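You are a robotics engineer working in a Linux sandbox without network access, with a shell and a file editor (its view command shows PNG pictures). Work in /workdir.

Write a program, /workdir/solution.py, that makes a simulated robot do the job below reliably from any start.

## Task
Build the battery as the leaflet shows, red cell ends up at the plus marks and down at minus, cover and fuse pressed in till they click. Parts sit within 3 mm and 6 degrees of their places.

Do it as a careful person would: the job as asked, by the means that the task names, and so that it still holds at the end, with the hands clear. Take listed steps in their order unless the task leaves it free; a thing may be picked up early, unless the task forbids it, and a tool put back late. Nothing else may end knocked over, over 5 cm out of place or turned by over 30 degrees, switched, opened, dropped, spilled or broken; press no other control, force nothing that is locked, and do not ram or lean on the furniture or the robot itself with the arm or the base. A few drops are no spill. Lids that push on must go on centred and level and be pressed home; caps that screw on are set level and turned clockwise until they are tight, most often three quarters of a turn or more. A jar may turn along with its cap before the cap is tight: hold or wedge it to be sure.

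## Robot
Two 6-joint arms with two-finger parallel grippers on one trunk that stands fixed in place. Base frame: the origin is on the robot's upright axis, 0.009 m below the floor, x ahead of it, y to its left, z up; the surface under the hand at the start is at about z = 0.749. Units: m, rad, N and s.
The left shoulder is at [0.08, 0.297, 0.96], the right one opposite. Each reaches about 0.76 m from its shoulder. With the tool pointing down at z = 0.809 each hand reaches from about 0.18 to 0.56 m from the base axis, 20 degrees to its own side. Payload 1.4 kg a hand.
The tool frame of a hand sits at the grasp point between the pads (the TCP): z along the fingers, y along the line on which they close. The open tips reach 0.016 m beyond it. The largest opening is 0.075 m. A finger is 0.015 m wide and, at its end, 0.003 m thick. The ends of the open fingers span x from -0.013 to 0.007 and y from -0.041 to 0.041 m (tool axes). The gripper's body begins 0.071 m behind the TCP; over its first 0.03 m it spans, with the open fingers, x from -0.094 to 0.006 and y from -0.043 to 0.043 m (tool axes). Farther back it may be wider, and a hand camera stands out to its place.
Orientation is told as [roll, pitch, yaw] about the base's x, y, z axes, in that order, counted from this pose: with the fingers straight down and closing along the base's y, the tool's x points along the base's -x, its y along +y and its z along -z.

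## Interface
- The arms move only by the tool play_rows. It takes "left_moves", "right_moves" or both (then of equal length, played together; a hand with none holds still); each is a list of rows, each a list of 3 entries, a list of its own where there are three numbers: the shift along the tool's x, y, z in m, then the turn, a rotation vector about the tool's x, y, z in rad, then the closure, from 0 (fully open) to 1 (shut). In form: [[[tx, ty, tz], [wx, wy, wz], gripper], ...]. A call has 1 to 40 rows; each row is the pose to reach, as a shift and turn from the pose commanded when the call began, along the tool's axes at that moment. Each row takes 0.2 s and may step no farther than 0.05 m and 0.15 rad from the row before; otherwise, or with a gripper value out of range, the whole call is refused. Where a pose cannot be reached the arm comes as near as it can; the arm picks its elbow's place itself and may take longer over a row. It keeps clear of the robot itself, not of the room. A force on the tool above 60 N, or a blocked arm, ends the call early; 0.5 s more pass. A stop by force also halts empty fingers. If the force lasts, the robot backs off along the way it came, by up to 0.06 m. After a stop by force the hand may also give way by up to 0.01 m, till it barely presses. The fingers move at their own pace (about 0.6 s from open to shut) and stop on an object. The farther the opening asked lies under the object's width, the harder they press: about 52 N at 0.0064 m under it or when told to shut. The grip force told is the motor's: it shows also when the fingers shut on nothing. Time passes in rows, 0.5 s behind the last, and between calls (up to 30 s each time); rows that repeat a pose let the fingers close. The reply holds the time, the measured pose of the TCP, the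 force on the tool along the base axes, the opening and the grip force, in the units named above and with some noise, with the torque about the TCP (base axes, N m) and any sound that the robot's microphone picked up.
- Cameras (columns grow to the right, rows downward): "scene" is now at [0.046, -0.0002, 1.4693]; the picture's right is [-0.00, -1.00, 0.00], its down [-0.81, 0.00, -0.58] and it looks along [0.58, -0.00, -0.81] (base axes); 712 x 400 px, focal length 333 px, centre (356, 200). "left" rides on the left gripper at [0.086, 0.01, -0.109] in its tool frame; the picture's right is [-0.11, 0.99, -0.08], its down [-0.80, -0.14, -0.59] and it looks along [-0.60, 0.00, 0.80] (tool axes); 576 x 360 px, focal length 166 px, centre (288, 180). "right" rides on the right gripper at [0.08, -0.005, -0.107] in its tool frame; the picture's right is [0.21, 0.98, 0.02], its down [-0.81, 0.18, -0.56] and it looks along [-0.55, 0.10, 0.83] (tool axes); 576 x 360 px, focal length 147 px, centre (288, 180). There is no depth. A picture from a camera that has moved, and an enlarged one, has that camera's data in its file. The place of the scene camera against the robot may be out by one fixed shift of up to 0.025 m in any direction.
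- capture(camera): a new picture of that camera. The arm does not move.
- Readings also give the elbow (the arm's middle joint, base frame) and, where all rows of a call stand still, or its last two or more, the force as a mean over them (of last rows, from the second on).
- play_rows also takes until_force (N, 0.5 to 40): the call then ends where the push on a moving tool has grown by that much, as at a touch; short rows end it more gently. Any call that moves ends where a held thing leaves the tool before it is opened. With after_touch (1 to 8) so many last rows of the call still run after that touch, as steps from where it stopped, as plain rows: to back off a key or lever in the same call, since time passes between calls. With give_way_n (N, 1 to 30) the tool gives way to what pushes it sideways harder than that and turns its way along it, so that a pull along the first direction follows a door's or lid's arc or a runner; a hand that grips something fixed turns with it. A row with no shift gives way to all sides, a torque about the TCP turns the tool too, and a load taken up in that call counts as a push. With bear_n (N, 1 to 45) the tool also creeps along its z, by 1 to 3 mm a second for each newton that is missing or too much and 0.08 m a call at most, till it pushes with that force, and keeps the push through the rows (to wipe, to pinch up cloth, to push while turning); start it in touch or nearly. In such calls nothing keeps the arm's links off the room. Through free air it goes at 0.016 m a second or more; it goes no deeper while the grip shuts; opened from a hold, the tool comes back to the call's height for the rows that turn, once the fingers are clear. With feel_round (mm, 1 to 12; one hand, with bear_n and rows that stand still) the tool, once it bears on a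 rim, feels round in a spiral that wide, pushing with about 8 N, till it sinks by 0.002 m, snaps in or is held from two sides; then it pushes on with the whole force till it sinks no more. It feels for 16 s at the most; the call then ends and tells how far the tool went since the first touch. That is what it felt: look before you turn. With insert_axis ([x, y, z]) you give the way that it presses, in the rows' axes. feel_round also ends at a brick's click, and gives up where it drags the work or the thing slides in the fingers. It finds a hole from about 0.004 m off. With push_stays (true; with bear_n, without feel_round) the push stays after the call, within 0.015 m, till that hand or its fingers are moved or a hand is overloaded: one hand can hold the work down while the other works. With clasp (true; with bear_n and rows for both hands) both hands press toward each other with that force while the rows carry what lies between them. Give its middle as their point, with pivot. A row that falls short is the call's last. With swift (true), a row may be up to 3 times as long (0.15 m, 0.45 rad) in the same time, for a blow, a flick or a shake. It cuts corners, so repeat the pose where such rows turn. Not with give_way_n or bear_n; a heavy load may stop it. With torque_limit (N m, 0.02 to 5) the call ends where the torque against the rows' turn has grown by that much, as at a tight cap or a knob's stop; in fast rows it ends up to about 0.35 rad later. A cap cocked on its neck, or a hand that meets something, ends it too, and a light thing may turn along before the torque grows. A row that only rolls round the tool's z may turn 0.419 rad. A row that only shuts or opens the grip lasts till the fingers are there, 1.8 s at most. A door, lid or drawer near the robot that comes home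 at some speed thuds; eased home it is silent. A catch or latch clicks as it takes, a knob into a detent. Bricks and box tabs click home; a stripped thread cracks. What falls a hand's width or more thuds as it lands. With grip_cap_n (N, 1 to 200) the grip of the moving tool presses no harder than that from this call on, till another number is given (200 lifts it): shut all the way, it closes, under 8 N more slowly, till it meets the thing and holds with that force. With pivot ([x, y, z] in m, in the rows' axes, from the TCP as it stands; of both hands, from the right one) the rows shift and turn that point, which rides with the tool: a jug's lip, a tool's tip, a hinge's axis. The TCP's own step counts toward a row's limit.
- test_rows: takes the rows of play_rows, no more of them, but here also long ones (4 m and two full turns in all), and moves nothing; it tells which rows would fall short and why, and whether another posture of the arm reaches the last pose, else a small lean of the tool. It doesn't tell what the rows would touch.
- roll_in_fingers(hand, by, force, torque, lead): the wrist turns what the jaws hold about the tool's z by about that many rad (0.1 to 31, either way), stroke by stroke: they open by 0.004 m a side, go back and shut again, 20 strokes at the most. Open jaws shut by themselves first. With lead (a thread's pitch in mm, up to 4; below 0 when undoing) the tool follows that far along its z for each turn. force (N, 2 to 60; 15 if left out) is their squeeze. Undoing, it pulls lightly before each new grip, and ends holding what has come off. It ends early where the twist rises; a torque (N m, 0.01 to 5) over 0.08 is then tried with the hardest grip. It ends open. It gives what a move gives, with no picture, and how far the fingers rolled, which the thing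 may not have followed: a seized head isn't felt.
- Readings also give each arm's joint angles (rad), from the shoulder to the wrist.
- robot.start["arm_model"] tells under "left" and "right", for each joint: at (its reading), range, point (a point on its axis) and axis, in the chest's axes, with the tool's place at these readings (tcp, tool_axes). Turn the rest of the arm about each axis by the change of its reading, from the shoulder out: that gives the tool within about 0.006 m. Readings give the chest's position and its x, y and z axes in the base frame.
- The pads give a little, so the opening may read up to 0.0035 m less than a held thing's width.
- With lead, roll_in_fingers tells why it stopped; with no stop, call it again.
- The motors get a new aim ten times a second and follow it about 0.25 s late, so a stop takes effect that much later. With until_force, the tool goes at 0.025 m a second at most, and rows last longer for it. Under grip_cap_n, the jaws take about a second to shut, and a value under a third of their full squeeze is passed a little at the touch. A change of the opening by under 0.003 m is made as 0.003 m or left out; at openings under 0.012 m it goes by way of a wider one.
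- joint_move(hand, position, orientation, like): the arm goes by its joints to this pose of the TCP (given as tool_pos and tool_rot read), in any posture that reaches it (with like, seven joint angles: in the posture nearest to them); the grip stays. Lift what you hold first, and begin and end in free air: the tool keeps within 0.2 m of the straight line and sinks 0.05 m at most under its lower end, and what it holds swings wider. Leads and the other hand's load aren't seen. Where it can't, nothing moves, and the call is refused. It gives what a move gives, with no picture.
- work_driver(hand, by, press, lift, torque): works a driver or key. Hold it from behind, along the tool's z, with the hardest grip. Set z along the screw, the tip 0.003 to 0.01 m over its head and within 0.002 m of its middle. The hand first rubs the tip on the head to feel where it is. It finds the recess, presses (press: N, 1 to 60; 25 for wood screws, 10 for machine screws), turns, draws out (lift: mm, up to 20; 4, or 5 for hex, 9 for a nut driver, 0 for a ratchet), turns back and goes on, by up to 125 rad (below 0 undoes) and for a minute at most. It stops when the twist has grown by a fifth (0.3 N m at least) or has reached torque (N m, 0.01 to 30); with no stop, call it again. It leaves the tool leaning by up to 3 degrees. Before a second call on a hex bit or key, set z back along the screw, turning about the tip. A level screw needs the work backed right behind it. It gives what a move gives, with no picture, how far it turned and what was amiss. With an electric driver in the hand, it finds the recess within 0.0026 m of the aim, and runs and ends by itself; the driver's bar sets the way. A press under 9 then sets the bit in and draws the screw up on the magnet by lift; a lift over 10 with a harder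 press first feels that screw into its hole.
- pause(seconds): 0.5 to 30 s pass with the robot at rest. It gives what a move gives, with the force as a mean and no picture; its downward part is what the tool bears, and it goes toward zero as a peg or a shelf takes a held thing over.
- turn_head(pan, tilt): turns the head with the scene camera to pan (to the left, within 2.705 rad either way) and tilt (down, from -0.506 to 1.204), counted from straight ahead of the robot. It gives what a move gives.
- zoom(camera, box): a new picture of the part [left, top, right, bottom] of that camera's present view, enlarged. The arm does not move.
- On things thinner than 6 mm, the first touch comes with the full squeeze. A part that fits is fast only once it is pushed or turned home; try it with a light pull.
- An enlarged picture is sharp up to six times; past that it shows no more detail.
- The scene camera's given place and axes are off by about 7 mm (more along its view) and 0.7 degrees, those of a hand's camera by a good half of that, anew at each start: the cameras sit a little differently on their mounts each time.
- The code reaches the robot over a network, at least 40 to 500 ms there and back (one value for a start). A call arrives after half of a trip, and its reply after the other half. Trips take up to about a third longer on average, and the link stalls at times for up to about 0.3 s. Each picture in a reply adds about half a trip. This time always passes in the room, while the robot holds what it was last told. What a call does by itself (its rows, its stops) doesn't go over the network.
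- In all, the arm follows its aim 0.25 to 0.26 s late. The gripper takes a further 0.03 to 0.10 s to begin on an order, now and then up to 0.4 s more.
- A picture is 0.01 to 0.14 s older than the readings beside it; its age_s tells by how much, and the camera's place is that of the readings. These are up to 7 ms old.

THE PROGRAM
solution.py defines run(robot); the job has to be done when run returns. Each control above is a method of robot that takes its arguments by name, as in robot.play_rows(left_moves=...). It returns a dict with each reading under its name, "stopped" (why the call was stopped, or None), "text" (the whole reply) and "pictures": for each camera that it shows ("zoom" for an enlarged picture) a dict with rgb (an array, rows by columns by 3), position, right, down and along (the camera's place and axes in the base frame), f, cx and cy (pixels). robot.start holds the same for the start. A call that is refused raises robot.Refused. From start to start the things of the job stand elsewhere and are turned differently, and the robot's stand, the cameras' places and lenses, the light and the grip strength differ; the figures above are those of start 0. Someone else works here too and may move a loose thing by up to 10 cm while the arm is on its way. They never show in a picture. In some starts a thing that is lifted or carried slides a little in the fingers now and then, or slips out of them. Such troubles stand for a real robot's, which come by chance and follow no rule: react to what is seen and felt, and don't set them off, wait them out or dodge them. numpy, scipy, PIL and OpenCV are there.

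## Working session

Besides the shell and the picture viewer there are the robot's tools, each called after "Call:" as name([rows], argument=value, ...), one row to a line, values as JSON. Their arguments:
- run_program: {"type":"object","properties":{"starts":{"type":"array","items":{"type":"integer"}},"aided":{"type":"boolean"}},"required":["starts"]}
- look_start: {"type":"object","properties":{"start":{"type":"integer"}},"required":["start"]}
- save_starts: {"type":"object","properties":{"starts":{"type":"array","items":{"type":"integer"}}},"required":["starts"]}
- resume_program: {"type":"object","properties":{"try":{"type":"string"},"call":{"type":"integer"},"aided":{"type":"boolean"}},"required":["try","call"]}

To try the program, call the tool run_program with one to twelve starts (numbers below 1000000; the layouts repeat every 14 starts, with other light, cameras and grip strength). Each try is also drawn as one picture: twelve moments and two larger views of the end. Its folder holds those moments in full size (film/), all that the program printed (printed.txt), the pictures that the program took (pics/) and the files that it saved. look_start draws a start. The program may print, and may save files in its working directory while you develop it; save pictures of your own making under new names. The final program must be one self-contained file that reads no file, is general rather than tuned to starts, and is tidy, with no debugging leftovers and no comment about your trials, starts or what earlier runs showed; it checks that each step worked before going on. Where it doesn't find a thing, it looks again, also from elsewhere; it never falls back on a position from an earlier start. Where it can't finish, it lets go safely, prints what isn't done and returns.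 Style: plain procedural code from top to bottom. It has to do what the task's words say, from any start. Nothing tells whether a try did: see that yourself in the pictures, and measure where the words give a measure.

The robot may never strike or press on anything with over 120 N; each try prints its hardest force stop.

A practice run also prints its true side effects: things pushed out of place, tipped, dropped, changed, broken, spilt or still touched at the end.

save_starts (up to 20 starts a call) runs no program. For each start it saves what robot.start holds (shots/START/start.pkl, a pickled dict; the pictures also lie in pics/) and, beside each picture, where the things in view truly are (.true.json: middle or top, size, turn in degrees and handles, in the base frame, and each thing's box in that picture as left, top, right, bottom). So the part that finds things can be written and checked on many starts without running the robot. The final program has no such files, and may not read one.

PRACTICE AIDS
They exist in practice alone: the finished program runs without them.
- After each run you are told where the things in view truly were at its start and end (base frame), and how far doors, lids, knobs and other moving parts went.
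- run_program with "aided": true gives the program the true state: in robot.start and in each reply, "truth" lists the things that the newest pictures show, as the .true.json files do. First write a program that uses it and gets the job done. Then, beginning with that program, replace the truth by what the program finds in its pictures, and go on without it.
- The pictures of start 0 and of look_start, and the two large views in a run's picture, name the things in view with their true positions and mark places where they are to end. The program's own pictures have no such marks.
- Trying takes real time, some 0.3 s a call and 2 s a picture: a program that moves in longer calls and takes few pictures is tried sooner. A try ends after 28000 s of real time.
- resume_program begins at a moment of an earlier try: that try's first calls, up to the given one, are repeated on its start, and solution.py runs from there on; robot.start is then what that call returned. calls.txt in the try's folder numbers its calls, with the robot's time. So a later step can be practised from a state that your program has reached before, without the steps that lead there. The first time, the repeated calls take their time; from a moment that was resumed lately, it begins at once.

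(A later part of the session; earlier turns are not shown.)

```bash
cd /workdir && cat src/5_shapes.py src/6_find.py
```

```text
# ---------------------------------------------------------------- shapes

# A part's y runs along the battery and its z points up as it is built in; a cell's z points to its red end.

def prism(x, y, radius, low, high):
    return np.vstack([circle(x, y, z, radius, 12)[:, :3] for z in (low, high)])


def block(x, y, dx, dy, low, high):
    return corners((x - dx, y - dy, low), (x + dx, y + dy, high))


BOARD_THICKNESS, HANDLE_V, HANDLE_TOP = 12.0, 289.0, 36.0
COVER_TOP, SOCKET_TOP = 69.5, 77.5
FIXTURES = ([block(0, 0, 23.5, 56.5, 0, BASE_TOP), block(0, 0, 26.5, 59.5, 0, 17.5), block(0, 0, 33, 66, 0, 6),
             block(0, 64, 8, 5, 0, 14), block(-100, -180, 6, 13, 0, 8), block(0, 0, 140, 300, -BOARD_THICKNESS, 0)]
            + [block(0, v, 58, 5, HANDLE_TOP - 8, HANDLE_TOP) for v in (-HANDLE_V, HANDLE_V)]
            + [block(u, v, 25, 4, 0, 8) for u in (-20, 70) for v in (-146, -234)]
            + [prism(u, v + 50 * k, 14, 0, 14) for u, v, n in ((-110, 105, 4), (-65, 130, 3), (-20, 105, 3)) for k in range(n)])
SOLIDS = {"cell": [prism(0, 0, 9, -32.2, 32.2)],
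          "spacer": [block(0, 0, 23.5, 56.5, 0, 10.5), prism(0, 33, 2, 10.5, 17.5), prism(0, -33, 2, 10.5, 17.5)],
          "contact board": [block(0, 0, 21, 54, 0, 1.6), block(0, 0, 8, 16, 1.6, 10.6)],
          "cover": [block(0, 0, 26.5, 59.5, 0, COVER_TOP), block(0, 0, 6.15, 13.1, COVER_TOP, SOCKET_TOP)],
          "fuse": [block(0, 0, 2.3, 9.4, 7, 18.9), block(0, 4.8, 0.45, 2.6, 0, 7), block(0, -4.8, 0.45, 2.6, 0, 7)]}
# For each kind: the height of its origin when built in, and how much higher it begins to engage,
# clears all that is built before it, and is in far enough to be let go.
SEATS = {"cell": (36.6, 21.9, 65.0, 17.0), "spacer": (61.5, 8.0, 8.0, 3.5), "contact board": (72.0, 7.0, 7.0, 3.5),
         "cover": (18.0, 54.0, 66.0, 5.0), "fuse": (88.5, 7.0, 7.0, 6.4)}
TEAL, ORANGE, GREEN, BLUE = np.array([[-0.7, 0.7, 0], [0.8, -0.4, -0.4], [-0.5, 1, -0.5], [-0.4, -0.4, 0.8]])
ANY = np.zeros(3)


def outward(outline, eye, middle):
    """Turns the outline's directions so that, seen from the eye, the middle is on its inside."""
    sign = np.sign((np.cross(outline[:, 3:6], eye - outline[:, :3]) * (outline[:, :3] - middle)).sum(1))
    return np.c_[outline[:, :3], outline[:, 3:6] * sign[:, None], outline[:, 6:]]


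def block_outline(solid, eye, step, change, creases=0, bevel=0.0):
    """The block's silhouette, and its inner edges with so many steps from point to point."""
    ends, lines = (solid.min(0) + bevel, solid.max(0) - bevel), []
    facing = eye < ends[0], eye > ends[1]
    for axis, i, j in itertools.product(range(3), (0, 1), (0, 1)):
        a, b = (axis + 1) % 3, (axis + 2) % 3
        points, out = np.array(ends), np.zeros(3)
        points[:, a], points[:, b], out[a], out[b] = ends[i][a], ends[j][b], 2 * i - 1, 2 * j - 1
        across = np.cross(np.eye(3)[axis], eye - points[0])
        if facing[i][a] != facing[j][b]:
            lines.append(line(*(points + bevel * unit(across * (across @ out))), step, change))
        elif creases and facing[i][a]:
            lines.append(line(*(points + bevel * unit(out)), creases * step))
    return outward(np.vstack(lines), eye, solid.mean(0))


def cell_outline(eye):
    near_end, edge = np.sign(eye[2]), np.arccos(9 / max(norm(eye[:2]), 10))
    lines = []
    for side in (-1, 1):
        x, y, _ = rz(heading(eye) + side * edge) @ [9, 0, 0]
        lines += [line((x, y, -31), (x, y, 24), 3, -TEAL), line((x, y, 25), (x, y, 31.5), 3, TEAL)]
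        rim = circle(0, 0, 32.25 * side, 8.75, 24, TEAL * side)
        toward = rim[:, :2] @ eye[:2] > 0
        lines.append(rim[~toward if side == near_end and abs(eye[2]) > 32.5 else toward])
    band = circle(0, 0, 24.5, 9, 24, -TEAL)
    disc = circle(0, 0, 32.5 * near_end, 4.0 if near_end > 0 else 7.2, 16, -TEAL * near_end)
    return np.vstack([outward(np.vstack(lines), eye, np.zeros(3)), outward(disc, eye, (0, 0, 32.5 * near_end)),
                      outward(band[band[:, :2] @ unit(eye[:2]) > 2], eye, (0, 0, -1000))])


def part_outline(part, eye):
    """The edges that the part shows to an eye at this place in its own frame."""
    kind, solids = part["kind"], SOLIDS[part["kind"]]
    if kind == "cell":
        return cell_outline(eye)
    if kind == "spacer":
        return np.vstack([block_outline(solids[0], eye, 4, -ORANGE)]
                         + [circle(u, v, 10.5, 6.15, 10, (1, 0, -0.5)) for u, v in POCKETS])
    if kind == "contact board":
        return np.vstack([block_outline(solids[0], eye, 3, -GREEN), block_outline(solids[1], eye, 3, (0, 1, 0))]
                         + [rectangle(u, v, 1.7, 3.8, 8.2, 5, GREEN) for u in (-14.6, 14.6) for v in range(-40, 41, 20)])
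    if kind == "cover":
        outline = np.vstack([block_outline(solids[0], eye, 4, ANY, 1.5, 1.5), block_outline(solids[1], eye, 2, ANY, 1),
                             rectangle(0, 0, SOCKET_TOP, 2.0, 9.0, 2, BRIGHTER)])
        on_ledge = np.abs(within(KIT["board"], at(part["pose"], outline[:, :3])) - SEATS[kind][0] * UP) < (30, 63, 4)
        return outline[~on_ledge.all(1)]
    metal = (-1, 0, 0.5) if 0 < within(KIT["board"], part["pose"][0])[2] < 5 else ANY
    return np.vstack([block_outline(solids[0], eye, 1.5, -BLUE)] + [block_outline(s, eye, 1.5, metal) for s in solids[1:]])


def solids_of(parts):
    return [at(part["pose"], solid) for part in parts for solid in SOLIDS[part["kind"]]]


def fixtures(sunk=0.0):
    return [at(KIT["board"], solid - sunk * UP) for solid in FIXTURES]


def others(part):
    return [other for other in KIT["loose"] + KIT["built"] if other is not part]


def built(kind):
    return [part for part in KIT["built"] if part["kind"] == kind]


def finger(side, opening, sections):
    return np.array([(x, side * (opening / 2 + y), z) for z, low, high, thick in sections for x in (low, high) for y in (0, thick)])


def gripper_solids(hand, opening):
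    """The fingers, the body and the camera, in the tool's frame."""
    sections = [(TIP[2], -0.0065, 0.006, 0.003), (-0.012, -0.034, 0.007, 0.008), (-0.055, -0.095, 0.008, 0.024), (-0.075, -0.095, 0.008, 0.026)]
    camera, axes = ARM[hand]["mount"]
    return ([finger(side, opening, piece) for piece in (sections[:2], sections[1:]) for side in (-1, 1)]
            + [corners((-0.095, -0.046, -0.18), (0.008, 0.046, -0.064)), camera + corners((-0.013, -0.013, -0.025), (0.013, 0.013, 0)) @ axes.T])


def hand_solids(hand, pose):
    return [pose[0] + solid @ pose[1].T for solid in gripper_solids(hand, ARM[hand]["width"])]


def arm_solids(hand, camera):
    """What of this arm can stand in the way of that camera."""
    q, solids = ARM[hand]["q"], hand_solids(hand, true_pose(hand))
    if camera == hand:
        return solids[:-1]
    joint = shoulder(hand)
    for length, angle in ((UPPER_ARM, q[1]), (FOREARM, q[1] + q[2] - CRANK), (WRIST, q[1:4].sum())):
        axes = rz(q[0]) @ ry(angle)
        solids.append(joint + corners((-0.045, -0.045, -0.04), (0.045, 0.045, length + 0.04)) @ axes.T)
        joint = joint + length * axes[:, 2]
    return solids


def hidden(eye, points, solids, behind=False):
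    """Which points have one of the convex solids between them and the eye, or also behind them."""
    rays = eye - points
    rays /= np.linalg.norm(rays, axis=1, keepdims=True)
    out = np.zeros(len(points), bool)
    for solid in solids:
        if np.linalg.norm(np.cross(solid.mean(0) - points, rays), axis=1).min() > norm(np.ptp(solid, axis=0)) * 0.7:
            continue
        hull = ConvexHull(solid)
        planes, bevel = hull.equations, max(2e-4, 0.008 * np.cbrt(hull.volume))
        rate = rays @ planes[:, :3].T + 1e-12
        t = -(points @ planes[:, :3].T + planes[:, 3] + bevel) / rate
        enter, leave = np.where(rate < 0, t, -1).max(1), np.where(rate > 0, t, 9).min(1)
        out |= (leave > enter) & (behind | (leave > 0)) & (enter < np.linalg.norm(eye - points, axis=1))
    return out


def middle_of(part):
    return at(part["pose"], SOLIDS[part["kind"]][0].mean(0))


def on_board(points):
    return np.all(np.abs(within(KIT["board"], points)[..., :2]) < (140, 300), axis=-1)


def over_battery(points, margin=0):
    return np.all(np.abs(within(KIT["board"], points)[..., :2]) < (26 + margin, 59 + margin), axis=-1)


def floor_height(points, in_pocket=False):
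    """The height of the battery, the board or the table under these points."""
    battery = BASE_TOP - in_pocket * SEATS["cell"][1]
    for part in KIT["built"][len(POCKETS) - 1:]:
        battery = SEATS[part["kind"]][0] + SOLIDS[part["kind"]][0][:, 2].max()
    return KIT["board"][0][2] + KIT["scale"] * (battery * over_battery(points) - BOARD_THICKNESS * ~on_board(points))


# ---------------------------------------------------------------- finding and measuring the parts

FLAT, ON_SIDE, ON_END, UPSIDE_DOWN = np.eye(3), ry(np.pi / 2), rx(np.pi / 2), ry(np.pi)
FACES = {"cell": [FLAT, UPSIDE_DOWN, ON_SIDE], "spacer": [FLAT], "contact board": [FLAT],
         "cover": [FLAT, ON_SIDE, ON_END], "fuse": [ON_SIDE, UPSIDE_DOWN, FLAT, ON_END]}
ON_RAILS = ("spacer", "contact board")
SEARCH = {"cell": (4, 2.0, 26), "spacer": (14, 2.0, 32), "contact board": (20, 2.2, 42), "cover": (18, 3.0, 48),
          "fuse": (4, 1.0, 7)}    # the size of the patch of colour, and the step and span of the search around it
SEARCH_ORDER = [("spacer", 2), ("contact board", 2), ("cell", 8), ("cover", 8), ("spacer", 10), ("contact board", 10),
                ("fuse", 12)]    # with the number of places to try
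LYING = (0.003, 0.003, 0.0003, 0.01, 0.01, 0.08)    # how far a part may be from where it is thought to be
PROPPED = (0.004, 0.004, 0.003, 0.06, 0.06, 0.08)
STANDING_PROUD = (0.0007, 0.0007, 0.006, 0.02, 0.02, 0.015)
ASKEW = (0.004, 0.004, 0.004, 0.15, 0.15, 0.15)
IN_FINGERS = (0.003, 0.0006, 0.003, 0.015, 0.08, 0.015)
HEAD_SWAY = np.array([0.0005] * 3 + [0.001] * 3)
JOINT_SWAY = np.array([0.003, 0.003, 0.004, 0.006, 0.006, 0.006])


def screens(view, parts):
    return fixtures(sunk=1.5) + solids_of(parts) + [solid for hand in ARM for solid in arm_solids(hand, view["camera"])]


def visible_outline(view, part):
    outline = part_outline(part, within(part["pose"], view["pose"][0]))
    return outline, ~hidden(view["pose"][0], at(part["pose"], outline[:, :3]), screens(view, others(part) + [part]))


def visible_marks(view, part=None):
    """The outlines by which a camera is set right: the board's landmarks, and the spacer or cover once it is on."""
    eye = view["pose"][0]
    outline = np.vstack([placed(landmarks(view), KIT["board"])]
                        + [placed(part_outline(top, within(top["pose"], eye)), top["pose"]) for top in built("cover") or built("spacer")])
    return outline, ~hidden(eye, outline[:, :3], screens(view, others(part) + [part] * bool(part)))


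def fit_part(views, part, spread, reaches=(6, 4, 3, 2), slack=False, holder=None):
    """Fits the part's pose to the pictures; pose and spread are in the base frame, or in that of the hand that holds it.

    With slack, the cameras are set right as well. Gives the pose, the corrections of the arms' joints, and the
    numbers of the part's outline points that were met and missed. The holder's own camera doesn't judge the distance.
    """
    pieces = []
    for k, view in enumerate(views):
        pieces += [(k, True, *visible_outline(view, part))] + ([(k, False, *visible_marks(view, part))] if slack else [])
    grip = holder and compose(invert(true_pose(holder)), part["pose"])

    def model(x):
        pose, moved, farther = nudged(part["pose"], x), list(views), np.zeros((len(views), 3))
        for k, y in enumerate(x[7:].reshape(-1, 6)):
            camera = views[k]["camera"]
            if camera == "scene":
                moved[k] = dict(views[k], pose=nudged(views[k]["pose"], y))
                continue
            tool = true_pose(camera, views[k]["q"] + y)
            moved[k] = dict(views[k], pose=hand_camera(camera, tool))
            if camera == holder:
                pose = compose(tool, compose((x[:3], turn(x[3:6])), grip))
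                farther[k] = x[6] * unit(middle_of(part) - views[k]["pose"][0])
        return [(moved[k], placed(outline, shifted(pose, farther[k])) if own else outline, seen) for k, own, outline, seen in pieces]

    sways = [HEAD_SWAY if view["camera"] == "scene" else JOINT_SWAY for view in views if slack]
    x, _, shown, hits = fit_edges(model, np.concatenate([spread, [0.01], *sways]), reaches)
    own = np.concatenate([np.full(len(outline), own) for _, own, outline, _ in pieces])
    pose = compose((x[:3], turn(x[3:6])), grip) if holder else nudged(part["pose"], x)
    corrections = {view["camera"]: y for view, y in zip(views, x[7:].reshape(-1, 6)) if view["camera"] in ARM}
    return pose, corrections, (hits & own).sum(), (shown & own & ~hits).sum()


def likeness(view, kind):
    """How much each pixel has the colour of this kind of part."""
    r, g, b = np.moveaxis(view["image"] + 12, -1, 0)
    if kind == "cell":
        return np.minimum((g - r) / (g + r), 0.5) * (b - r > 0.4 * (g - r)) * (b - r < 1.45 * (g - r))
    if kind == "cover":
        return -np.log(np.clip(view["image"].max(-1), 40, 150))
    if kind == "contact board":
        return np.maximum((g - np.maximum(r, b)) / (g + b), -0.03)
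    return (r - g) / (r + g) if kind == "spacer" else (b - g) / (b + g + 60)


def covered(view, solids, margin):
    """The pixels that these solids take up."""
    mask = np.zeros(view["image"].shape[:2], np.uint8)
    for solid in solids:
        cv2.fillConvexPoly(mask, cv2.convexHull(np.clip(project(view, solid), -9999, 9999).astype(np.int32)), 1)
    return cv2.dilate(mask, np.ones((2 * margin + 1,) * 2, np.uint8)) > 0


def likely_places(views, kind, size, height):
    """A grid at this height (mm) over board and table: its points, and how each stands out in the kind's colour."""
    u, v = np.meshgrid(np.arange(-300, 420, 2.0), np.arange(-540, 600, 2.0))
    points = at(KIT["board"], np.stack([u, v, 0 * u], -1))
    points[..., 2] = floor_height(points) + height * KIT["scale"]
    odds = np.where((np.abs(u) < 155) & (np.abs(v) < 315), 1.0, 0.6)
    values = []
    for view in views:
        blur = size * KIT["scale"] * view["f"] / norm(view["pose"][0] - KIT["board"][0])
        image = likeness(view, kind)
        if kind != "fuse":
            image[covered(view, fixtures()[:2] * (kind != "cell") + solids_of(others(None)), 3)] = np.median(image)
        image = cv2.GaussianBlur(image, (0, 0), blur)
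        image -= cv2.morphologyEx(image, cv2.MORPH_OPEN, np.ones((2 * int(4 * blur) + 1,) * 2, np.uint8))
        pixels = project(view, points)
        values.append(sample(image, pixels) * in_picture(view, pixels, 3 * blur))
    return points.reshape(-1, 3), (odds * np.max(values, 0)).ravel()


def try_poses(view, part, places, face, step):
    """The part in its likeliest poses with its middle at one of the places, on this face and turned any way."""
    middle = SOLIDS[part["kind"]][0].mean(0)
    eye, found = view["pose"][0], []
    turns = np.radians(np.arange(0, 360 if abs(face[2, 2]) < 0.5 else 5 if part["kind"] == "cell" else 180, 5))
    for R in [rz(angle) @ face for angle in turns]:
        pose = at((places.mean(0), R), -middle), R
        outline = placed(part_outline(dict(part, pose=pose), within(pose, eye)), pose)
        outline = outline[~hidden(eye, outline[:, :3], solids_of([dict(part, pose=pose)]))][::2]
        across = np.cross(outline[:, 3:6], unit(eye - pose[0]))
        across *= 0.7 * step * KIT["scale"] / (np.linalg.norm(across, axis=1, keepdims=True) + 1e-9)
        across = project(view, outline[:, :3] + across) - project(view, outline[:, :3])
        pixels = project(view, outline[:, :3] + (places - places.mean(0))[:, None])
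        scores = (contrast(view, outline, pixels, across) - 0.3).sum(1)
        found.append((scores.max(), shifted(pose, places[scores.argmax()] - places.mean(0))))
    poses = [pose for _, pose in sorted(found, key=lambda f: -f[0])]
    return [dict(part, pose=pose) for pose in poses[:3] + [pose for pose in poses if pose[1][:, 2] @ poses[0][1][:, 2] < -0.8][:1]]


def spread_of(part):
    return PROPPED if part["kind"] in ON_RAILS or part.get("propped") else LYING


def laid_flat(part):
    """The pose of the part lying squarely on what is under it."""
    kind, R, middle = part["kind"], part["pose"][1], middle_of(part)
    up = R[:, np.abs(R[2]).argmax()] if kind != "cell" or abs(R[2, 2]) > 0.7 else unit(UP - R[2, 2] * R[:, 2])
    R = turn(np.cross(up * np.sign(up[2]), UP)) @ R
    middle[2] = floor_height(middle, kind == "cell" and abs(R[2, 2]) > 0.7) + resting_height(kind, R) * KIT["scale"]
    return at((middle, R), -SOLIDS[kind][0].mean(0)), R


def checked(views, part, sides=()):
    """The part with its pose refined from above and also scored from the side, or None if it is not there."""
    spread = spread_of(part)
    if spread is LYING:
        part["pose"] = laid_flat(part)
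    pose, _, met, missed = fit_part([best_view(views, part["pose"][0])], part, spread, (5, 4, 3, 3))
    if met < max(20, (4 if part["kind"] in ON_RAILS else 1.7) * missed):
        return None
    part["pose"] = pose
    if any(norm(middle_of(part) - middle_of(other)) < 0.012 for other in others(part) if other["kind"] == part["kind"]):
        return None
    sides = sorted((view for view in sides if in_picture(view, project(view, middle_of(part)))), key=lambda view: norm(view["pose"][0] - pose[0]))
    more = fit_part(sides[:1], part, spread, (9, 4, 3, 3))[2:] if sides and part["kind"] != "cell" else (0, 0)
    part.update(met=met + more[0], missed=missed + more[1])
    return part


def resting_height(kind, R):
    """How high (mm) the middle of the part's main body is when it lies turned so."""
    heights = [(solid @ R.T)[:, 2] for solid in SOLIDS[kind]]
    return heights[0].mean() - np.concatenate(heights).min()


def best_view(views, point):
    return min(views, key=lambda view: np.abs(project(view, point) / view["image"].shape[1::-1] - 0.5).max())


def find_part(views, sides, kind, tries):
    """One more part of this kind than those that are known, or None."""
    size, step, span = SEARCH[kind]
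    level = resting_height(kind, FACES[kind][0])
    points, values = likely_places(views, kind, size, level)
    u, v = np.meshgrid(*[np.arange(-span, span, step)] * 2)
    found = []
    for _ in range(tries):
        peak = points[values.argmax()]
        values[np.linalg.norm(points - peak, axis=1) < 1.3 * span * KIT["scale"]] = 0
        view = best_view(views, peak)
        for face in FACES[kind]:
            height = resting_height(kind, face) + (6 if kind in ON_RAILS else 0)
            places = on_level(view, project(view, peak), peak[2] + (height - level) * KIT["scale"])
            places = places + np.c_[u.ravel(), v.ravel(), 0 * u.ravel()] * KIT["scale"]
            places[:, 2] = floor_height(places, kind == "cell" and face is not ON_SIDE) + height * KIT["scale"]
            found += [checked(views, part, sides) for part in try_poses(view, {"kind": kind}, places, face, step)]
            best = max(filter(None, found), key=lambda part: part["met"] - 2 * part["missed"], default=None)
            sure = best is not None and best["met"] > (2.5 if kind == "cell" else 4) * best["missed"]
            if sure and kind == "cell" and face is UPSIDE_DOWN:
                break
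        if sure:
            break
    return best


def forget(part):
    for name in ("loose", "built"):
        KIT[name] = [other for other in KIT[name] if other is not part]


def missing(kind):
    return sum(part["kind"] == kind for part in others(None)) < (len(POCKETS) if kind == "cell" else 1)


def align_board(view):
    """Follows a small shift of the board in a picture from the head. Tells if its landmarks were met."""
    outline = landmarks(view)
    seen = visible_marks(view)[1][:len(outline)]
    x, _, shown, hits = fit_edges(lambda x: [(view, placed(outline, slid(KIT["board"], x)), seen)], (0.003, 0.003, 0.01), (10, 4, 3, 2))
    put_board(slid(KIT["board"], x))
    return hits.sum() > 0.55 * shown.sum()


def correct_arm(view, correction):
    hand = view["camera"]
    ARM[hand]["local"] = ARM[hand]["local"] + correction
    view["pose"] = hand_camera(hand, true_pose(hand, view["q"]))


def align_hand(view, parts=()):
    """Sets a hand's camera right by what it sees of the board and of these parts, if that is enough."""
    pieces = [visible_marks(view)]
    for part in parts:
        outline, seen = visible_outline(view, part)
        pieces.append((placed(outline, part["pose"]), seen))
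    hand, (outline, seen), fits = view["camera"], map(np.concatenate, zip(*pieces)), []
    if (seen & in_picture(view, project(view, outline[:, :3]))).sum() < 50:
        return
    for reach in (0.03, 0.1):
        x, _, shown, hits = fit_edges(lambda x: [(dict(view, pose=hand_camera(hand, true_pose(hand, view["q"] + x))), outline, seen)],
                                      2 * JOINT_SWAY, (np.clip(reach * view["f"], 9, 60), 7, 4, 3, 2))
        fits.append((hits.sum() * (1 - reach), x))
        if hits.sum() > 0.8 * shown.sum():
            break
    correct_arm(view, max(fits, key=lambda fit: fit[0])[1])


def survey(robot, wide):
    """Pictures from the head of the board and its surroundings, or, if wide, of all the table within reach."""
    tiles = [(0, 0), (0, 215), (0, -215)] + wide * [(u, v) for u in (0, 250) for v in range(-430, 431, 215) if u or abs(v) > 215]
    views = [look(robot, "scene", at(KIT["board"], corners((u - 240, v - 150, 0), (u + 190, v + 150, 0)))) for u, v in tiles]
    return views if align_board(views[0]) else None


def side_views(robot):
    """Pictures of the board from the resting hands."""
    views = [look(robot, hand, at(KIT["board"], [(u, side * v, z) for u in (-120, 140) for v in (0, 270) for z in (0, 70)]))
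             for hand, side in SIDE.items()]
    for view in views:
        align_hand(view)
    return views


def seek_missing(views, sides, searches=SEARCH_ORDER):
    for kind, tries in searches:
        while missing(kind):
            part = find_part(views, sides, kind, tries)
            if part is None:
                break
            KIT["loose"].append(part)
            print("found", kind, within(KIT["board"], middle_of(part)).round(), part["pose"][1][:, 2].round(2), part["met"], part["missed"])  # DEV


def take_stock(robot, wide=False):
    """Brings the list of loose parts up to date: the known ones are checked, the missing ones sought."""
    views = survey(robot, wide) or (find_board(robot) and survey(robot, wide))
    if not views:
        return False
    for part in list(KIT["loose"]):
        if checked(views, part) is None:
            print("lost", part["kind"], within(KIT["board"], middle_of(part)).round())  # DEV
            forget(part)
    if any(map(missing, SOLIDS)):
        seek_missing(views, side_views(robot) + KIT.pop("near_views", []))
    return True
```

```bash
cd /workdir && cat src/7_plan.py src/9_job.py
```

```text
# ---------------------------------------------------------------- planning

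MAP_CORNER, MAP_SIZE = np.array([0.0, -0.75]), (900, 1500)
CLEARANCES = ((1, np.inf), (2, 8.0), (4, 2.5), (7, 0.8), (12, 0.2))    # what it costs to come nearer than so many mm
TRUNK = [corners((-0.1, -0.6, 0.0), (0.165, 0.6, 0.88)), corners((-0.1, -0.4, 0.0), (0.135, 0.4, 0.99))]
SPARE_SPOTS = [(75, 185), (75, 130), (88, 60), (88, 0), (88, -60), (-90, -115), (-60, -110), (-95, -240), (-120, 60), (-120, -30)]


def map_cells(points):
    return np.clip(np.round((points[:, :2] - MAP_CORNER) * 1000).astype(np.int32), 0, np.subtract(MAP_SIZE, 1))


def height_maps(parts):
    """The heights of all that is in the way, on a millimetre grid, widened by each of the clearances."""
    heights = np.full(MAP_SIZE, KIT["board"][0][2] - KIT["scale"] * BOARD_THICKNESS, np.float32)
    leaflet = at(KIT["home"], block(230, 0, 70, 200, 0, 300))
    for solid in sorted(fixtures() + solids_of(parts) + [leaflet] + TRUNK, key=lambda solid: solid[:, 2].max()):
        cv2.fillConvexPoly(heights, cv2.convexHull(map_cells(solid)[:, ::-1].astype(np.int32)), solid[:, 2].max())
    return [cv2.dilate(heights, cv2.getStructuringElement(cv2.MORPH_ELLIPSE, (2 * r + 1,) * 2)) for r, _ in CLEARANCES]


def crowding(maps, pose, cloud):
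    """What it costs to have these points, given in the frame of the pose, so near to other things."""
    points = pose[0] + cloud @ pose[1].T
    (i, j), z, worst = map_cells(points).T, points[:, 2] + 0.001, 0.0
    for heights, (_, cost) in zip(maps[::-1], CLEARANCES[::-1]):
        under = heights[i, j] > z
        if not under.any():
            break
        i, j, z, worst = i[under], j[under], z[under], cost
    return worst


def skin(solid, step):
    """Points all over a convex solid."""
    points = [solid]
    for a, b, c in solid[ConvexHull(solid).simplices]:
        n = 1 + int(max(norm(b - a), norm(c - a), norm(c - b)) / step)
        i, j = np.triu_indices(n + 1)
        points.append(a + np.outer(i / n, b - a) + np.outer(1 - j / n, c - a))
    points = np.vstack(points)
    return points[np.unique(np.round(points / step), axis=0, return_index=True)[1]]


@functools.lru_cache(maxsize=None)
def gripper_cloud(hand, opening):
    """Points on the gripper, in the tool's frame, at an opening in whole millimetres."""
    solids = gripper_solids(hand, opening / 1000)
    return np.vstack([skin(s, 0.002) for s in solids[:2]] + [skin(s, 0.007) for s in solids[2:4]]
                     + [skin(s + 0.003 * np.sign(s - s.mean(0)), 0.011) for s in solids[4:]])


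def part_cloud(kind):
    return np.vstack([skin(solid, 5.0) for solid in SOLIDS[kind]]) * KIT["scale"]


def grasp(point, axes, pad, width, cost=0.0, spare=14):
    """A grasp in the part's frame, with the given point of the pads (tool frame, m) at the part's point (mm)."""
    width = width * KIT["scale"]
    return {"pose": (np.multiply(point, KIT["scale"]) - axes @ pad, axes), "width": width, "cost": cost,
            "opening": round(min(1000 * width + spare, 1000 * FULL_OPENING))}


def mid_pad(depth):
    """The middle of the pads, so many millimetres from their ends."""
    return TIP + np.array([0, 0, -depth]) / 1000


def pad_corner(axes, way):
    """The end of the pads that reaches farthest that way."""
    return TIP + np.array([6.2 * np.clip(6 * axes[:, 0] @ way, -1, 1), 0, 0]) / 1000


def leaning(bearing, degrees):
    return [tool_axes(bearing, np.radians(lean)) for lean in degrees]


def grasps_of(kind):
    upright, across = (-20, -10, 0, 10, 20, 30, 40), np.pi / 2
    if kind == "cell":
        return ([grasp(end @ [0, 0, 32.5 - down], end @ R, mid_pad(depth), 18, cost)
                 for end in (FLAT, UPSIDE_DOWN) for down, depth, cost in ((7, 5.5, 0.6), (12, 9, 0.0))
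                 for R in leaning(0, (-50, -44, -15, 0, 10, 20, 30, 40, 52, 58))]
                + [grasp((0, 0, 0), R, mid_pad(6), 18) for R in leaning(0, (-120, -90, -60, 60, 90, 120))])
    if kind == "spacer":
        return [grasp((0, v, 7), R, mid_pad(4.5), 47, abs(v) / 30) for v in (0, -22, 22, -42, 42) for R in leaning(across, upright)]
    if kind == "contact board":
        return [grasp(4 * R[:, 2] * [1, 1, 0] + [0, 0, 2.6], R, pad_corner(R, -UP), width)
                for bearing, width in ((0, 32), (across, 16)) for R in leaning(bearing, upright)]
    if kind == "cover":
        return ([grasp((0, 0, COVER_TOP - 14), R, mid_pad(9), 53, 0, 16) for R in leaning(across, upright)]
                + [grasp((0, v, COVER_TOP - 14), R, mid_pad(9), 53, 3, 16) for v in (-44, 44) for R in leaning(across, (-45, 0, 25, 50))]
                + [grasp(4 * R[:, 2] * [1, 1, 0] + [0, 0, COVER_TOP + 1.0], R, pad_corner(R, -UP), 26.2, 1.5)
                   for R in leaning(0, (-41, -36, 0, 15, 30, 45, 52, 58, 70, 80, 89))]
                + [grasp((-21, 0, COVER_TOP / 2), ON_SIDE.T @ R, mid_pad(7), COVER_TOP, 4, 10)
                   for bearing in (-across, across) for R in leaning(bearing, upright)])
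    flat = (56, 60, 75, 90, 105, 120, 130, 138, -42, -50, -60, -75, -90, -105, -120, -124)
    return ([grasp((2.4 * np.sign(R[0, 2]), 0, 13 - 4.5 * R[2, 2]), R, pad_corner(R, (np.sign(R[0, 2]), 0, 0)), 18.8, 0, 12) for R in leaning(0, flat)]
            + [grasp((0, 0, 14), R, mid_pad(4), 18.8, 0, 12) for R in leaning(0, (-15, 0, 15, 30, 160, 180, 200))]
            + [grasp((0, 0, 6), R, pad_corner(R, UP), 15.1, 2, 12) for R in leaning(0, (146, 160, 180, 200, 215, 228, 234))])


def twins(kind, pose):
    """The poses in which the part looks the same as in this one."""
    n = 24 if kind == "cell" else 2
    return [(pose[0], pose[1] @ rz(2 * np.pi * k / n)) for k in range(n)]


def backed(pose, distance=0.012, rise=0.0):
    """The tool drawn back along its fingers, and raised."""
    return pose[0] - distance * pose[1][:, 2] + rise * UP, pose[1]


def pose_cost(maps, hand, pose, opening, rise=0.025):
    """How awkward it is to bring the tool to this pose; infinite where it can't be done."""
    if pose[1][2, 2] > -0.45:
        return np.inf
    q = motor_angles(hand, pose)
    margin = joint_margin(q)
    if margin > 0.02:
        margin = min(margin, joint_margin(motor_angles(hand, shifted(pose, rise * UP))))
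    if margin <= 0.02:
        return np.inf
    cloud = gripper_cloud(hand, opening)
    cost = crowding(maps, pose, cloud)
    if cost < np.inf:
        cost = max(cost, crowding(maps, backed(pose), cloud))
    return cost + 0.05 / margin + 3 * (1 + pose[1][2, 2]) + 0.3 * (q[4] ** 2 + q[5] ** 2)


def stand(maps, kind, pose, drops, rise=0.025):
    """For each hand and grasp, the best way to hold the part in this pose: (cost, twin, height of letting go)."""
    table = {}
    for hand, (k, hold) in itertools.product(SIDE, enumerate(grasps_of(kind))):
        ways = []
        for twin in twins(kind, pose):
            tool = compose(twin, hold["pose"])
            if abs(tool[1][2, 1]) < 0.3 and tool[1][2, 2] < -0.45 and joint_margin(inverse(hand, tool)) > -0.1:
                ways += [(pose_cost(maps, hand, shifted(tool, drop * UP), hold["opening"], rise - drop) + price, twin, drop)
                         for drop, price in drops]
        best = min(ways, key=lambda way: way[0], default=(np.inf,))
        if best[0] < np.inf:
            table[hand, k] = (best[0] + hold["cost"] / 2 + 0.5 * KIT["failed"].count((kind, hand, k)), *best[1:])
    return table


def spare_poses(maps, part):
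    """Free places on the board where the part can be put down to be taken afresh."""
    kind, cloud, poses = part["kind"], part_cloud(part["kind"]), []
    middle = SOLIDS[kind][0].mean(0)
    faces = {"cell": [FLAT, UPSIDE_DOWN, ON_SIDE], "cover": [FLAT, ON_SIDE], "fuse": [ON_SIDE, UPSIDE_DOWN]}.get(kind, [FLAT])
    for (u, v), face in itertools.product(SPARE_SPOTS, faces):
        for angle in np.radians(np.arange(0, 360 if face is ON_SIDE else 30 if kind == "cell" else 180, 90 if kind == "cell" else 30)):
            R = KIT["board"][1] @ rz(angle) @ face
            pose = at((at(KIT["board"], (u, v, resting_height(kind, face))), R), -middle), R
            if crowding(maps, pose, cloud) < 0.5:
                poses.append(pose)
    return poses


def best_link(a, b):
    """The cheapest hand and grasp that serve in both tables: (cost, key)."""
    return min(((a[key][0] + b[key][0], key) for key in a if key in b), default=(np.inf, None))


def plan_move(part, goal, regrasp):
    """The first pick and place on the cheapest way to the goal's table, or, with no goal, to a free place."""
    kind, maps = part["kind"], height_maps(others(part))
    tables = [stand(maps, kind, part["pose"], [(0, 0)]), goal or {}]
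    if regrasp:
        drops = [(0, 0), (0.007, 3)] if kind == "fuse" else [(0, 0)]
        tables += [stand(maps, kind, pose, drops) for pose in spare_poses(maps, part)]
    best, open_ends = {0: (0.0, None, None)}, [0]
    while open_ends:
        i = min(open_ends, key=lambda n: best[n][0])
        open_ends.remove(i)
        if i == 1 or (i and goal is None):
            cost, j, (hand, k) = best[i]
            return {"cost": cost, "part": part, "hand": hand, "number": k, "grasp": grasps_of(kind)[k], "from": tables[0][hand, k][1],
                    "to": tables[j][hand, k][1], "drop": tables[j][hand, k][2], "last": j == 1}
        picks = {key: way for key, way in tables[i].items() if not way[2]}
        for j in range(1, len(tables)):
            cost, key = best_link(picks, tables[j])
            if best[i][0] + cost + 2 < best.get(j, (np.inf,))[0]:
                best[j] = (best[i][0] + cost + 2, *(best[i][1:] if i else (j, key)))
                open_ends += [j] * (j not in open_ends)
    return None


# ---------------------------------------------------------------- the job

WORKING_DISTANCE = 0.39
CLICKING = ("cover", "fuse")


def build_order(robot):
    """The leaflet's steps as (kind, seat on the board): back row, then front row, each with its plus marks first."""
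    view, redness = look_at(robot, "scene", at(KIT["board"], (LABEL_U, 0, 0))), []
    for u, v in POCKETS:
        r, g, _ = np.median(sample(view["image"], project(view, at(KIT["board"], circle(LABEL_U + u, v, 0.7, 7)[None, :, :3])))[0], axis=0)
        redness.append((r - g) / (r + g + 1))
    plus = [(k % 2 == 1) == (np.median(redness[1::2]) > np.median(redness[::2])) for k in range(len(POCKETS))]
    order = sorted(range(len(POCKETS)), key=lambda k: (-POCKETS[k][0], not plus[k]))
    return ([("cell", ((*POCKETS[k], SEATS["cell"][0]), FLAT if plus[k] else UPSIDE_DOWN)) for k in order]
            + [(kind, ((0, 0, SEATS[kind][0]), FLAT)) for kind in ("spacer", "contact board", "cover", "fuse")])


def seat_pose(kind, seat):
    if kind == "fuse":
        cover = built("cover")[0]["pose"]
        return at(cover, (0, 0, SOCKET_TOP - SEATS[kind][1])), rz(heading(cover[1][:, 0]))
    return at(KIT["board"], seat[0]), KIT["board"][1] @ seat[1]


def look_from_elsewhere(robot):
    """Seeks the missing parts all over the table, and with the hands' cameras behind what hides them from the head."""
    take_stock(robot, wide=True)
    for hand, side in SIDE.items():
        if any(map(missing, SOLIDS)):
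            ARM[hand]["opening"] = FULL_OPENING
            travel(robot, hand, (at(KIT["board"], (70, -40 * side, 200)), tool_axes(-1.3 * side, 0.5)))
            views = [look(robot, hand, at(KIT["board"], corners((-60, v - 90, 0), (170, v + 90, 0)))) for v in (0, 170 * side)]
            align_hand(views[0])
            seek_missing([dict(view, pose=views[0]["pose"]) for view in views], ())
            go_to_rest(robot, hand)


def plan_step(kind, seat):
    """The next pick and place for this step. What lies loose on the battery is taken first."""
    pose, parts = seat_pose(kind, seat), [part for part in KIT["loose"] if part["kind"] == kind]
    parts = [part for part in parts if part["pose"][1][2, 2] * pose[1][2, 2] > -0.5] or parts * (not missing(kind))
    stray = next((part for part in KIT["loose"] if over_battery(middle_of(part), 5)), None)
    if stray and not any(part is stray for part in parts):
        return plan_move(stray, None, True)
    drops = [(0, 0), (0.006, 0.3), (0.013, 0.6)] if kind == "cell" else [(0, 0), (0.003, 1)]
    goal = stand(height_maps(others(stray)), kind, pose, drops, SEATS[kind][1] * KIT["scale"] + 0.015)
    for regrasp in (False, True):
        plans = list(filter(None, [plan_move(part, goal, regrasp) for part in ([stray] if stray else parts)]))
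        if any(plan["cost"] < 9 for plan in plans):
            break
    return min(plans, key=lambda plan: plan["cost"], default=None)


def carry_out(robot, plan):
    """One pick and place, from rest to rest. Tells if the part was left at its seat."""
    hand, part, at_seat = plan["hand"], plan["part"], False
    print("PLAN", part["kind"], hand, round(plan["cost"], 1), plan["last"], plan["drop"], plan["number"], round(plan["grasp"]["width"], 3), within(KIT["board"], plan["from"][0]).round(), within(KIT["board"], plan["to"][0]).round())  # DEV
    worked = take(robot, plan)
    if worked and not plan["last"]:
        put_down(robot, plan)
    elif worked:
        worked = insert(robot, plan)
        if part["kind"] == "fuse":
            go_to_rest(robot, OTHER[hand])
        at_seat = worked or not holding(hand, plan["grasp"])
        if at_seat:
            print("let go", worked, ARM[hand]["width"])  # DEV
            let_go(robot, hand, plan["grasp"]["opening"])
        else:
            put_aside(robot, plan)
    if not worked:
        KIT["failed"].append((part["kind"], hand, plan["number"]))
    go_to_rest(robot, hand)
    return at_seat


def height_over_seat(robot, part, seat):
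    """How high (mm) the part stands over its seat; None if it isn't there, and infinite if it is askew."""
    entry, enough = SEATS[part["kind"]][1::2]
    part["pose"] = seat
    views = close_views(robot, ("scene", *SIDE), part, middle_of(part))
    if not refit(views, part, STANDING_PROUD, odds=1.3):
        start_from_best(views, part, [shifted(seat, rise * KIT["scale"] * UP) for rise in np.linspace(0, entry, 4 + int(entry / 12))], ASKEW)
        if not refit(views, part, ASKEW):
            return None
    off = (part["pose"][0] - seat[0]) / KIT["scale"]
    tilt = norm(part["pose"][1][:, 2] - seat[1][:, 2])
    print("SEATED", part["kind"], off.round(1), np.degrees(tilt).round(1))  # DEV
    return off[2] if norm(off[:2]) < 2.7 and off[2] < enough + 1 and tilt < (0.5 if part["kind"] == "fuse" else 0.07) else np.inf


def settle(robot, part, seat):
    """Checks the loose part in its seat and presses it home where that is needed. If it is home, it counts as built."""
    clicking = part["kind"] in CLICKING
    for presses in range(4):
        height = height_over_seat(robot, part, seat)
        if height is None or height == np.inf:
            break
        if height < 1.8 and (not clicking or KIT["clicks"] or presses == 3):
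            forget(part)
            KIT["built"].append(dict(part, seat=seat, silent=clicking and not KIT["clicks"]))
            KIT.update(failed=[], clicks=0)
            return True
        if presses < 3:
            press_home(robot, part, (55 if clicking else 15) + 15 * min(presses, 1))
    print("The", part["kind"], "is not in its seat.")
    part["propped"] = True
    return False


def check_stack(robot):
    """After a mishap, sees whether the parts that only lie on the cells are still in their seats."""
    while KIT["built"] and KIT["built"][-1]["kind"] in ON_RAILS:
        part = KIT["built"].pop()
        height = height_over_seat(robot, part, part["seat"])
        if height is not None and height < 1.8:
            KIT["built"].append(part)
            return
        KIT["loose"].append(part)


def start_up(robot):
    """Finds the kit board and calibrates by it. Tells if that worked."""
    renew_aims(robot)
    glide(robot, {hand: [rest_angles(hand)] for hand in SIDE})
    for pan, tilt in ((-0.1, 1.0), (0.2, 0.9), (-0.4, 0.9), (0.0, 1.15)):
        robot.turn_head(pan=pan, tilt=tilt)
        KIT["camera"] = camera_pose(robot.capture(camera="scene")["pictures"]["scene"])
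        views = find_board(robot) and survey(robot, False)
        if views:
            seek_missing(views, (), SEARCH_ORDER[:3])
            sight_fingers(robot)
            return sight_board(robot) or (find_board(robot) and sight_board(robot))
    return False


def clear_the_way(robot, goal):
    """Puts on the board the loose parts that it would run into on its way to the goal."""
    for _ in range(5):
        take_stock(robot)
        reach = within(KIT["board"], goal[0])[0]
        strays = [part for part in KIT["loose"] if not on_board(middle_of(part))
                  and np.all(np.abs(within(KIT["board"], middle_of(part))[:2] - (reach / 2, 0)) < (175 + abs(reach) / 2, 315))]
        plan = next(filter(None, (plan_move(part, None, True) for part in strays)), None)
        if plan is None:
            return
        carry_out(robot, plan)


def move_board(robot, goal, tolerance):
    """Slides the board to the goal. Tells if it is there."""
    for _ in range(3):
        clear_the_way(robot, goal)
        slide_board(robot, goal, tolerance / 2)
        print("BOARD", ((KIT["board"][0] - goal[0]) * 1000).round(1), np.degrees(turn_vector(KIT["board"][1] @ goal[1].T)).round(1))  # DEV
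        if norm((KIT["board"][0] - goal[0])[:2]) < tolerance:
            return True
    return False


def try_step(robot, kind, seat):
    """One move toward having a part of this kind in this seat. Tells if there was any to make."""
    if not take_stock(robot):
        return False
    pose = seat_pose(kind, seat)
    for part in KIT["loose"]:
        if part["kind"] == kind and norm(part["pose"][0] - pose[0]) < 0.006 and part["pose"][1][:, 2] @ pose[1][:, 2] > 0.9:
            if settle(robot, part, pose):
                return True
    plan = plan_step(kind, seat)
    if not plan:
        look_from_elsewhere(robot)
        plan = plan_step(kind, seat)
    if plan and not (carry_out(robot, plan) and settle(robot, plan["part"], plan["to"])) and plan["last"]:
        check_stack(robot)
    return bool(plan)


def build(robot):
    """Takes the leaflet's steps in turn, as far as they can be done. Gives those that are left."""
    steps, done, tries = build_order(robot), len(KIT["built"]), 0
    while len(KIT["built"]) < len(steps) and tries < 12:
        dev_save(len(KIT["built"]))  # DEV
        tries += 1 if try_step(robot, *steps[len(KIT["built"])]) else 5
        if len(KIT["built"]) > done:
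            done, tries = len(KIT["built"]), 0
    return steps[len(KIT["built"]):]


def do_job(robot):
    """Gives a list of what is not done."""
    if not start_up(robot):
        return ["the kit board was not found, and nothing is built"]
    KIT["home"] = home = KIT["board"]
    dev_save("start")  # DEV
    move_board(robot, shifted(home, home[1][:, 0] * (WORKING_DISTANCE - home[0][0])), 0.02)
    sight_board(robot)
    KIT["clicks"] = 0
    left = [kind for kind, _ in build(robot)]
    faults = [f"{left.count(kind)} x {kind} to be built in" for kind in SOLIDS if kind in left]
    faults += ["no click was heard from the " + part["kind"] for part in KIT["built"] if part["silent"]]
    dev_save("built")  # DEV
    if not move_board(robot, home, 0.01):
        faults.append("the kit board is not quite back in its place")
    return faults


def run(robot):
    set_up(robot)
    try:
        faults = do_job(robot)
    except robot.Refused as refusal:
        faults = [f"only {len(KIT['built'])} parts are built in, since the robot refused a call ({refusal})"]
        for hand, arm in ARM.items():
            let_go(robot, hand, min(arm["width"] + 0.014, FULL_OPENING) * 1000)
    print("Not done: " + "; ".join(faults) + "." if faults else "The battery is built.")
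```

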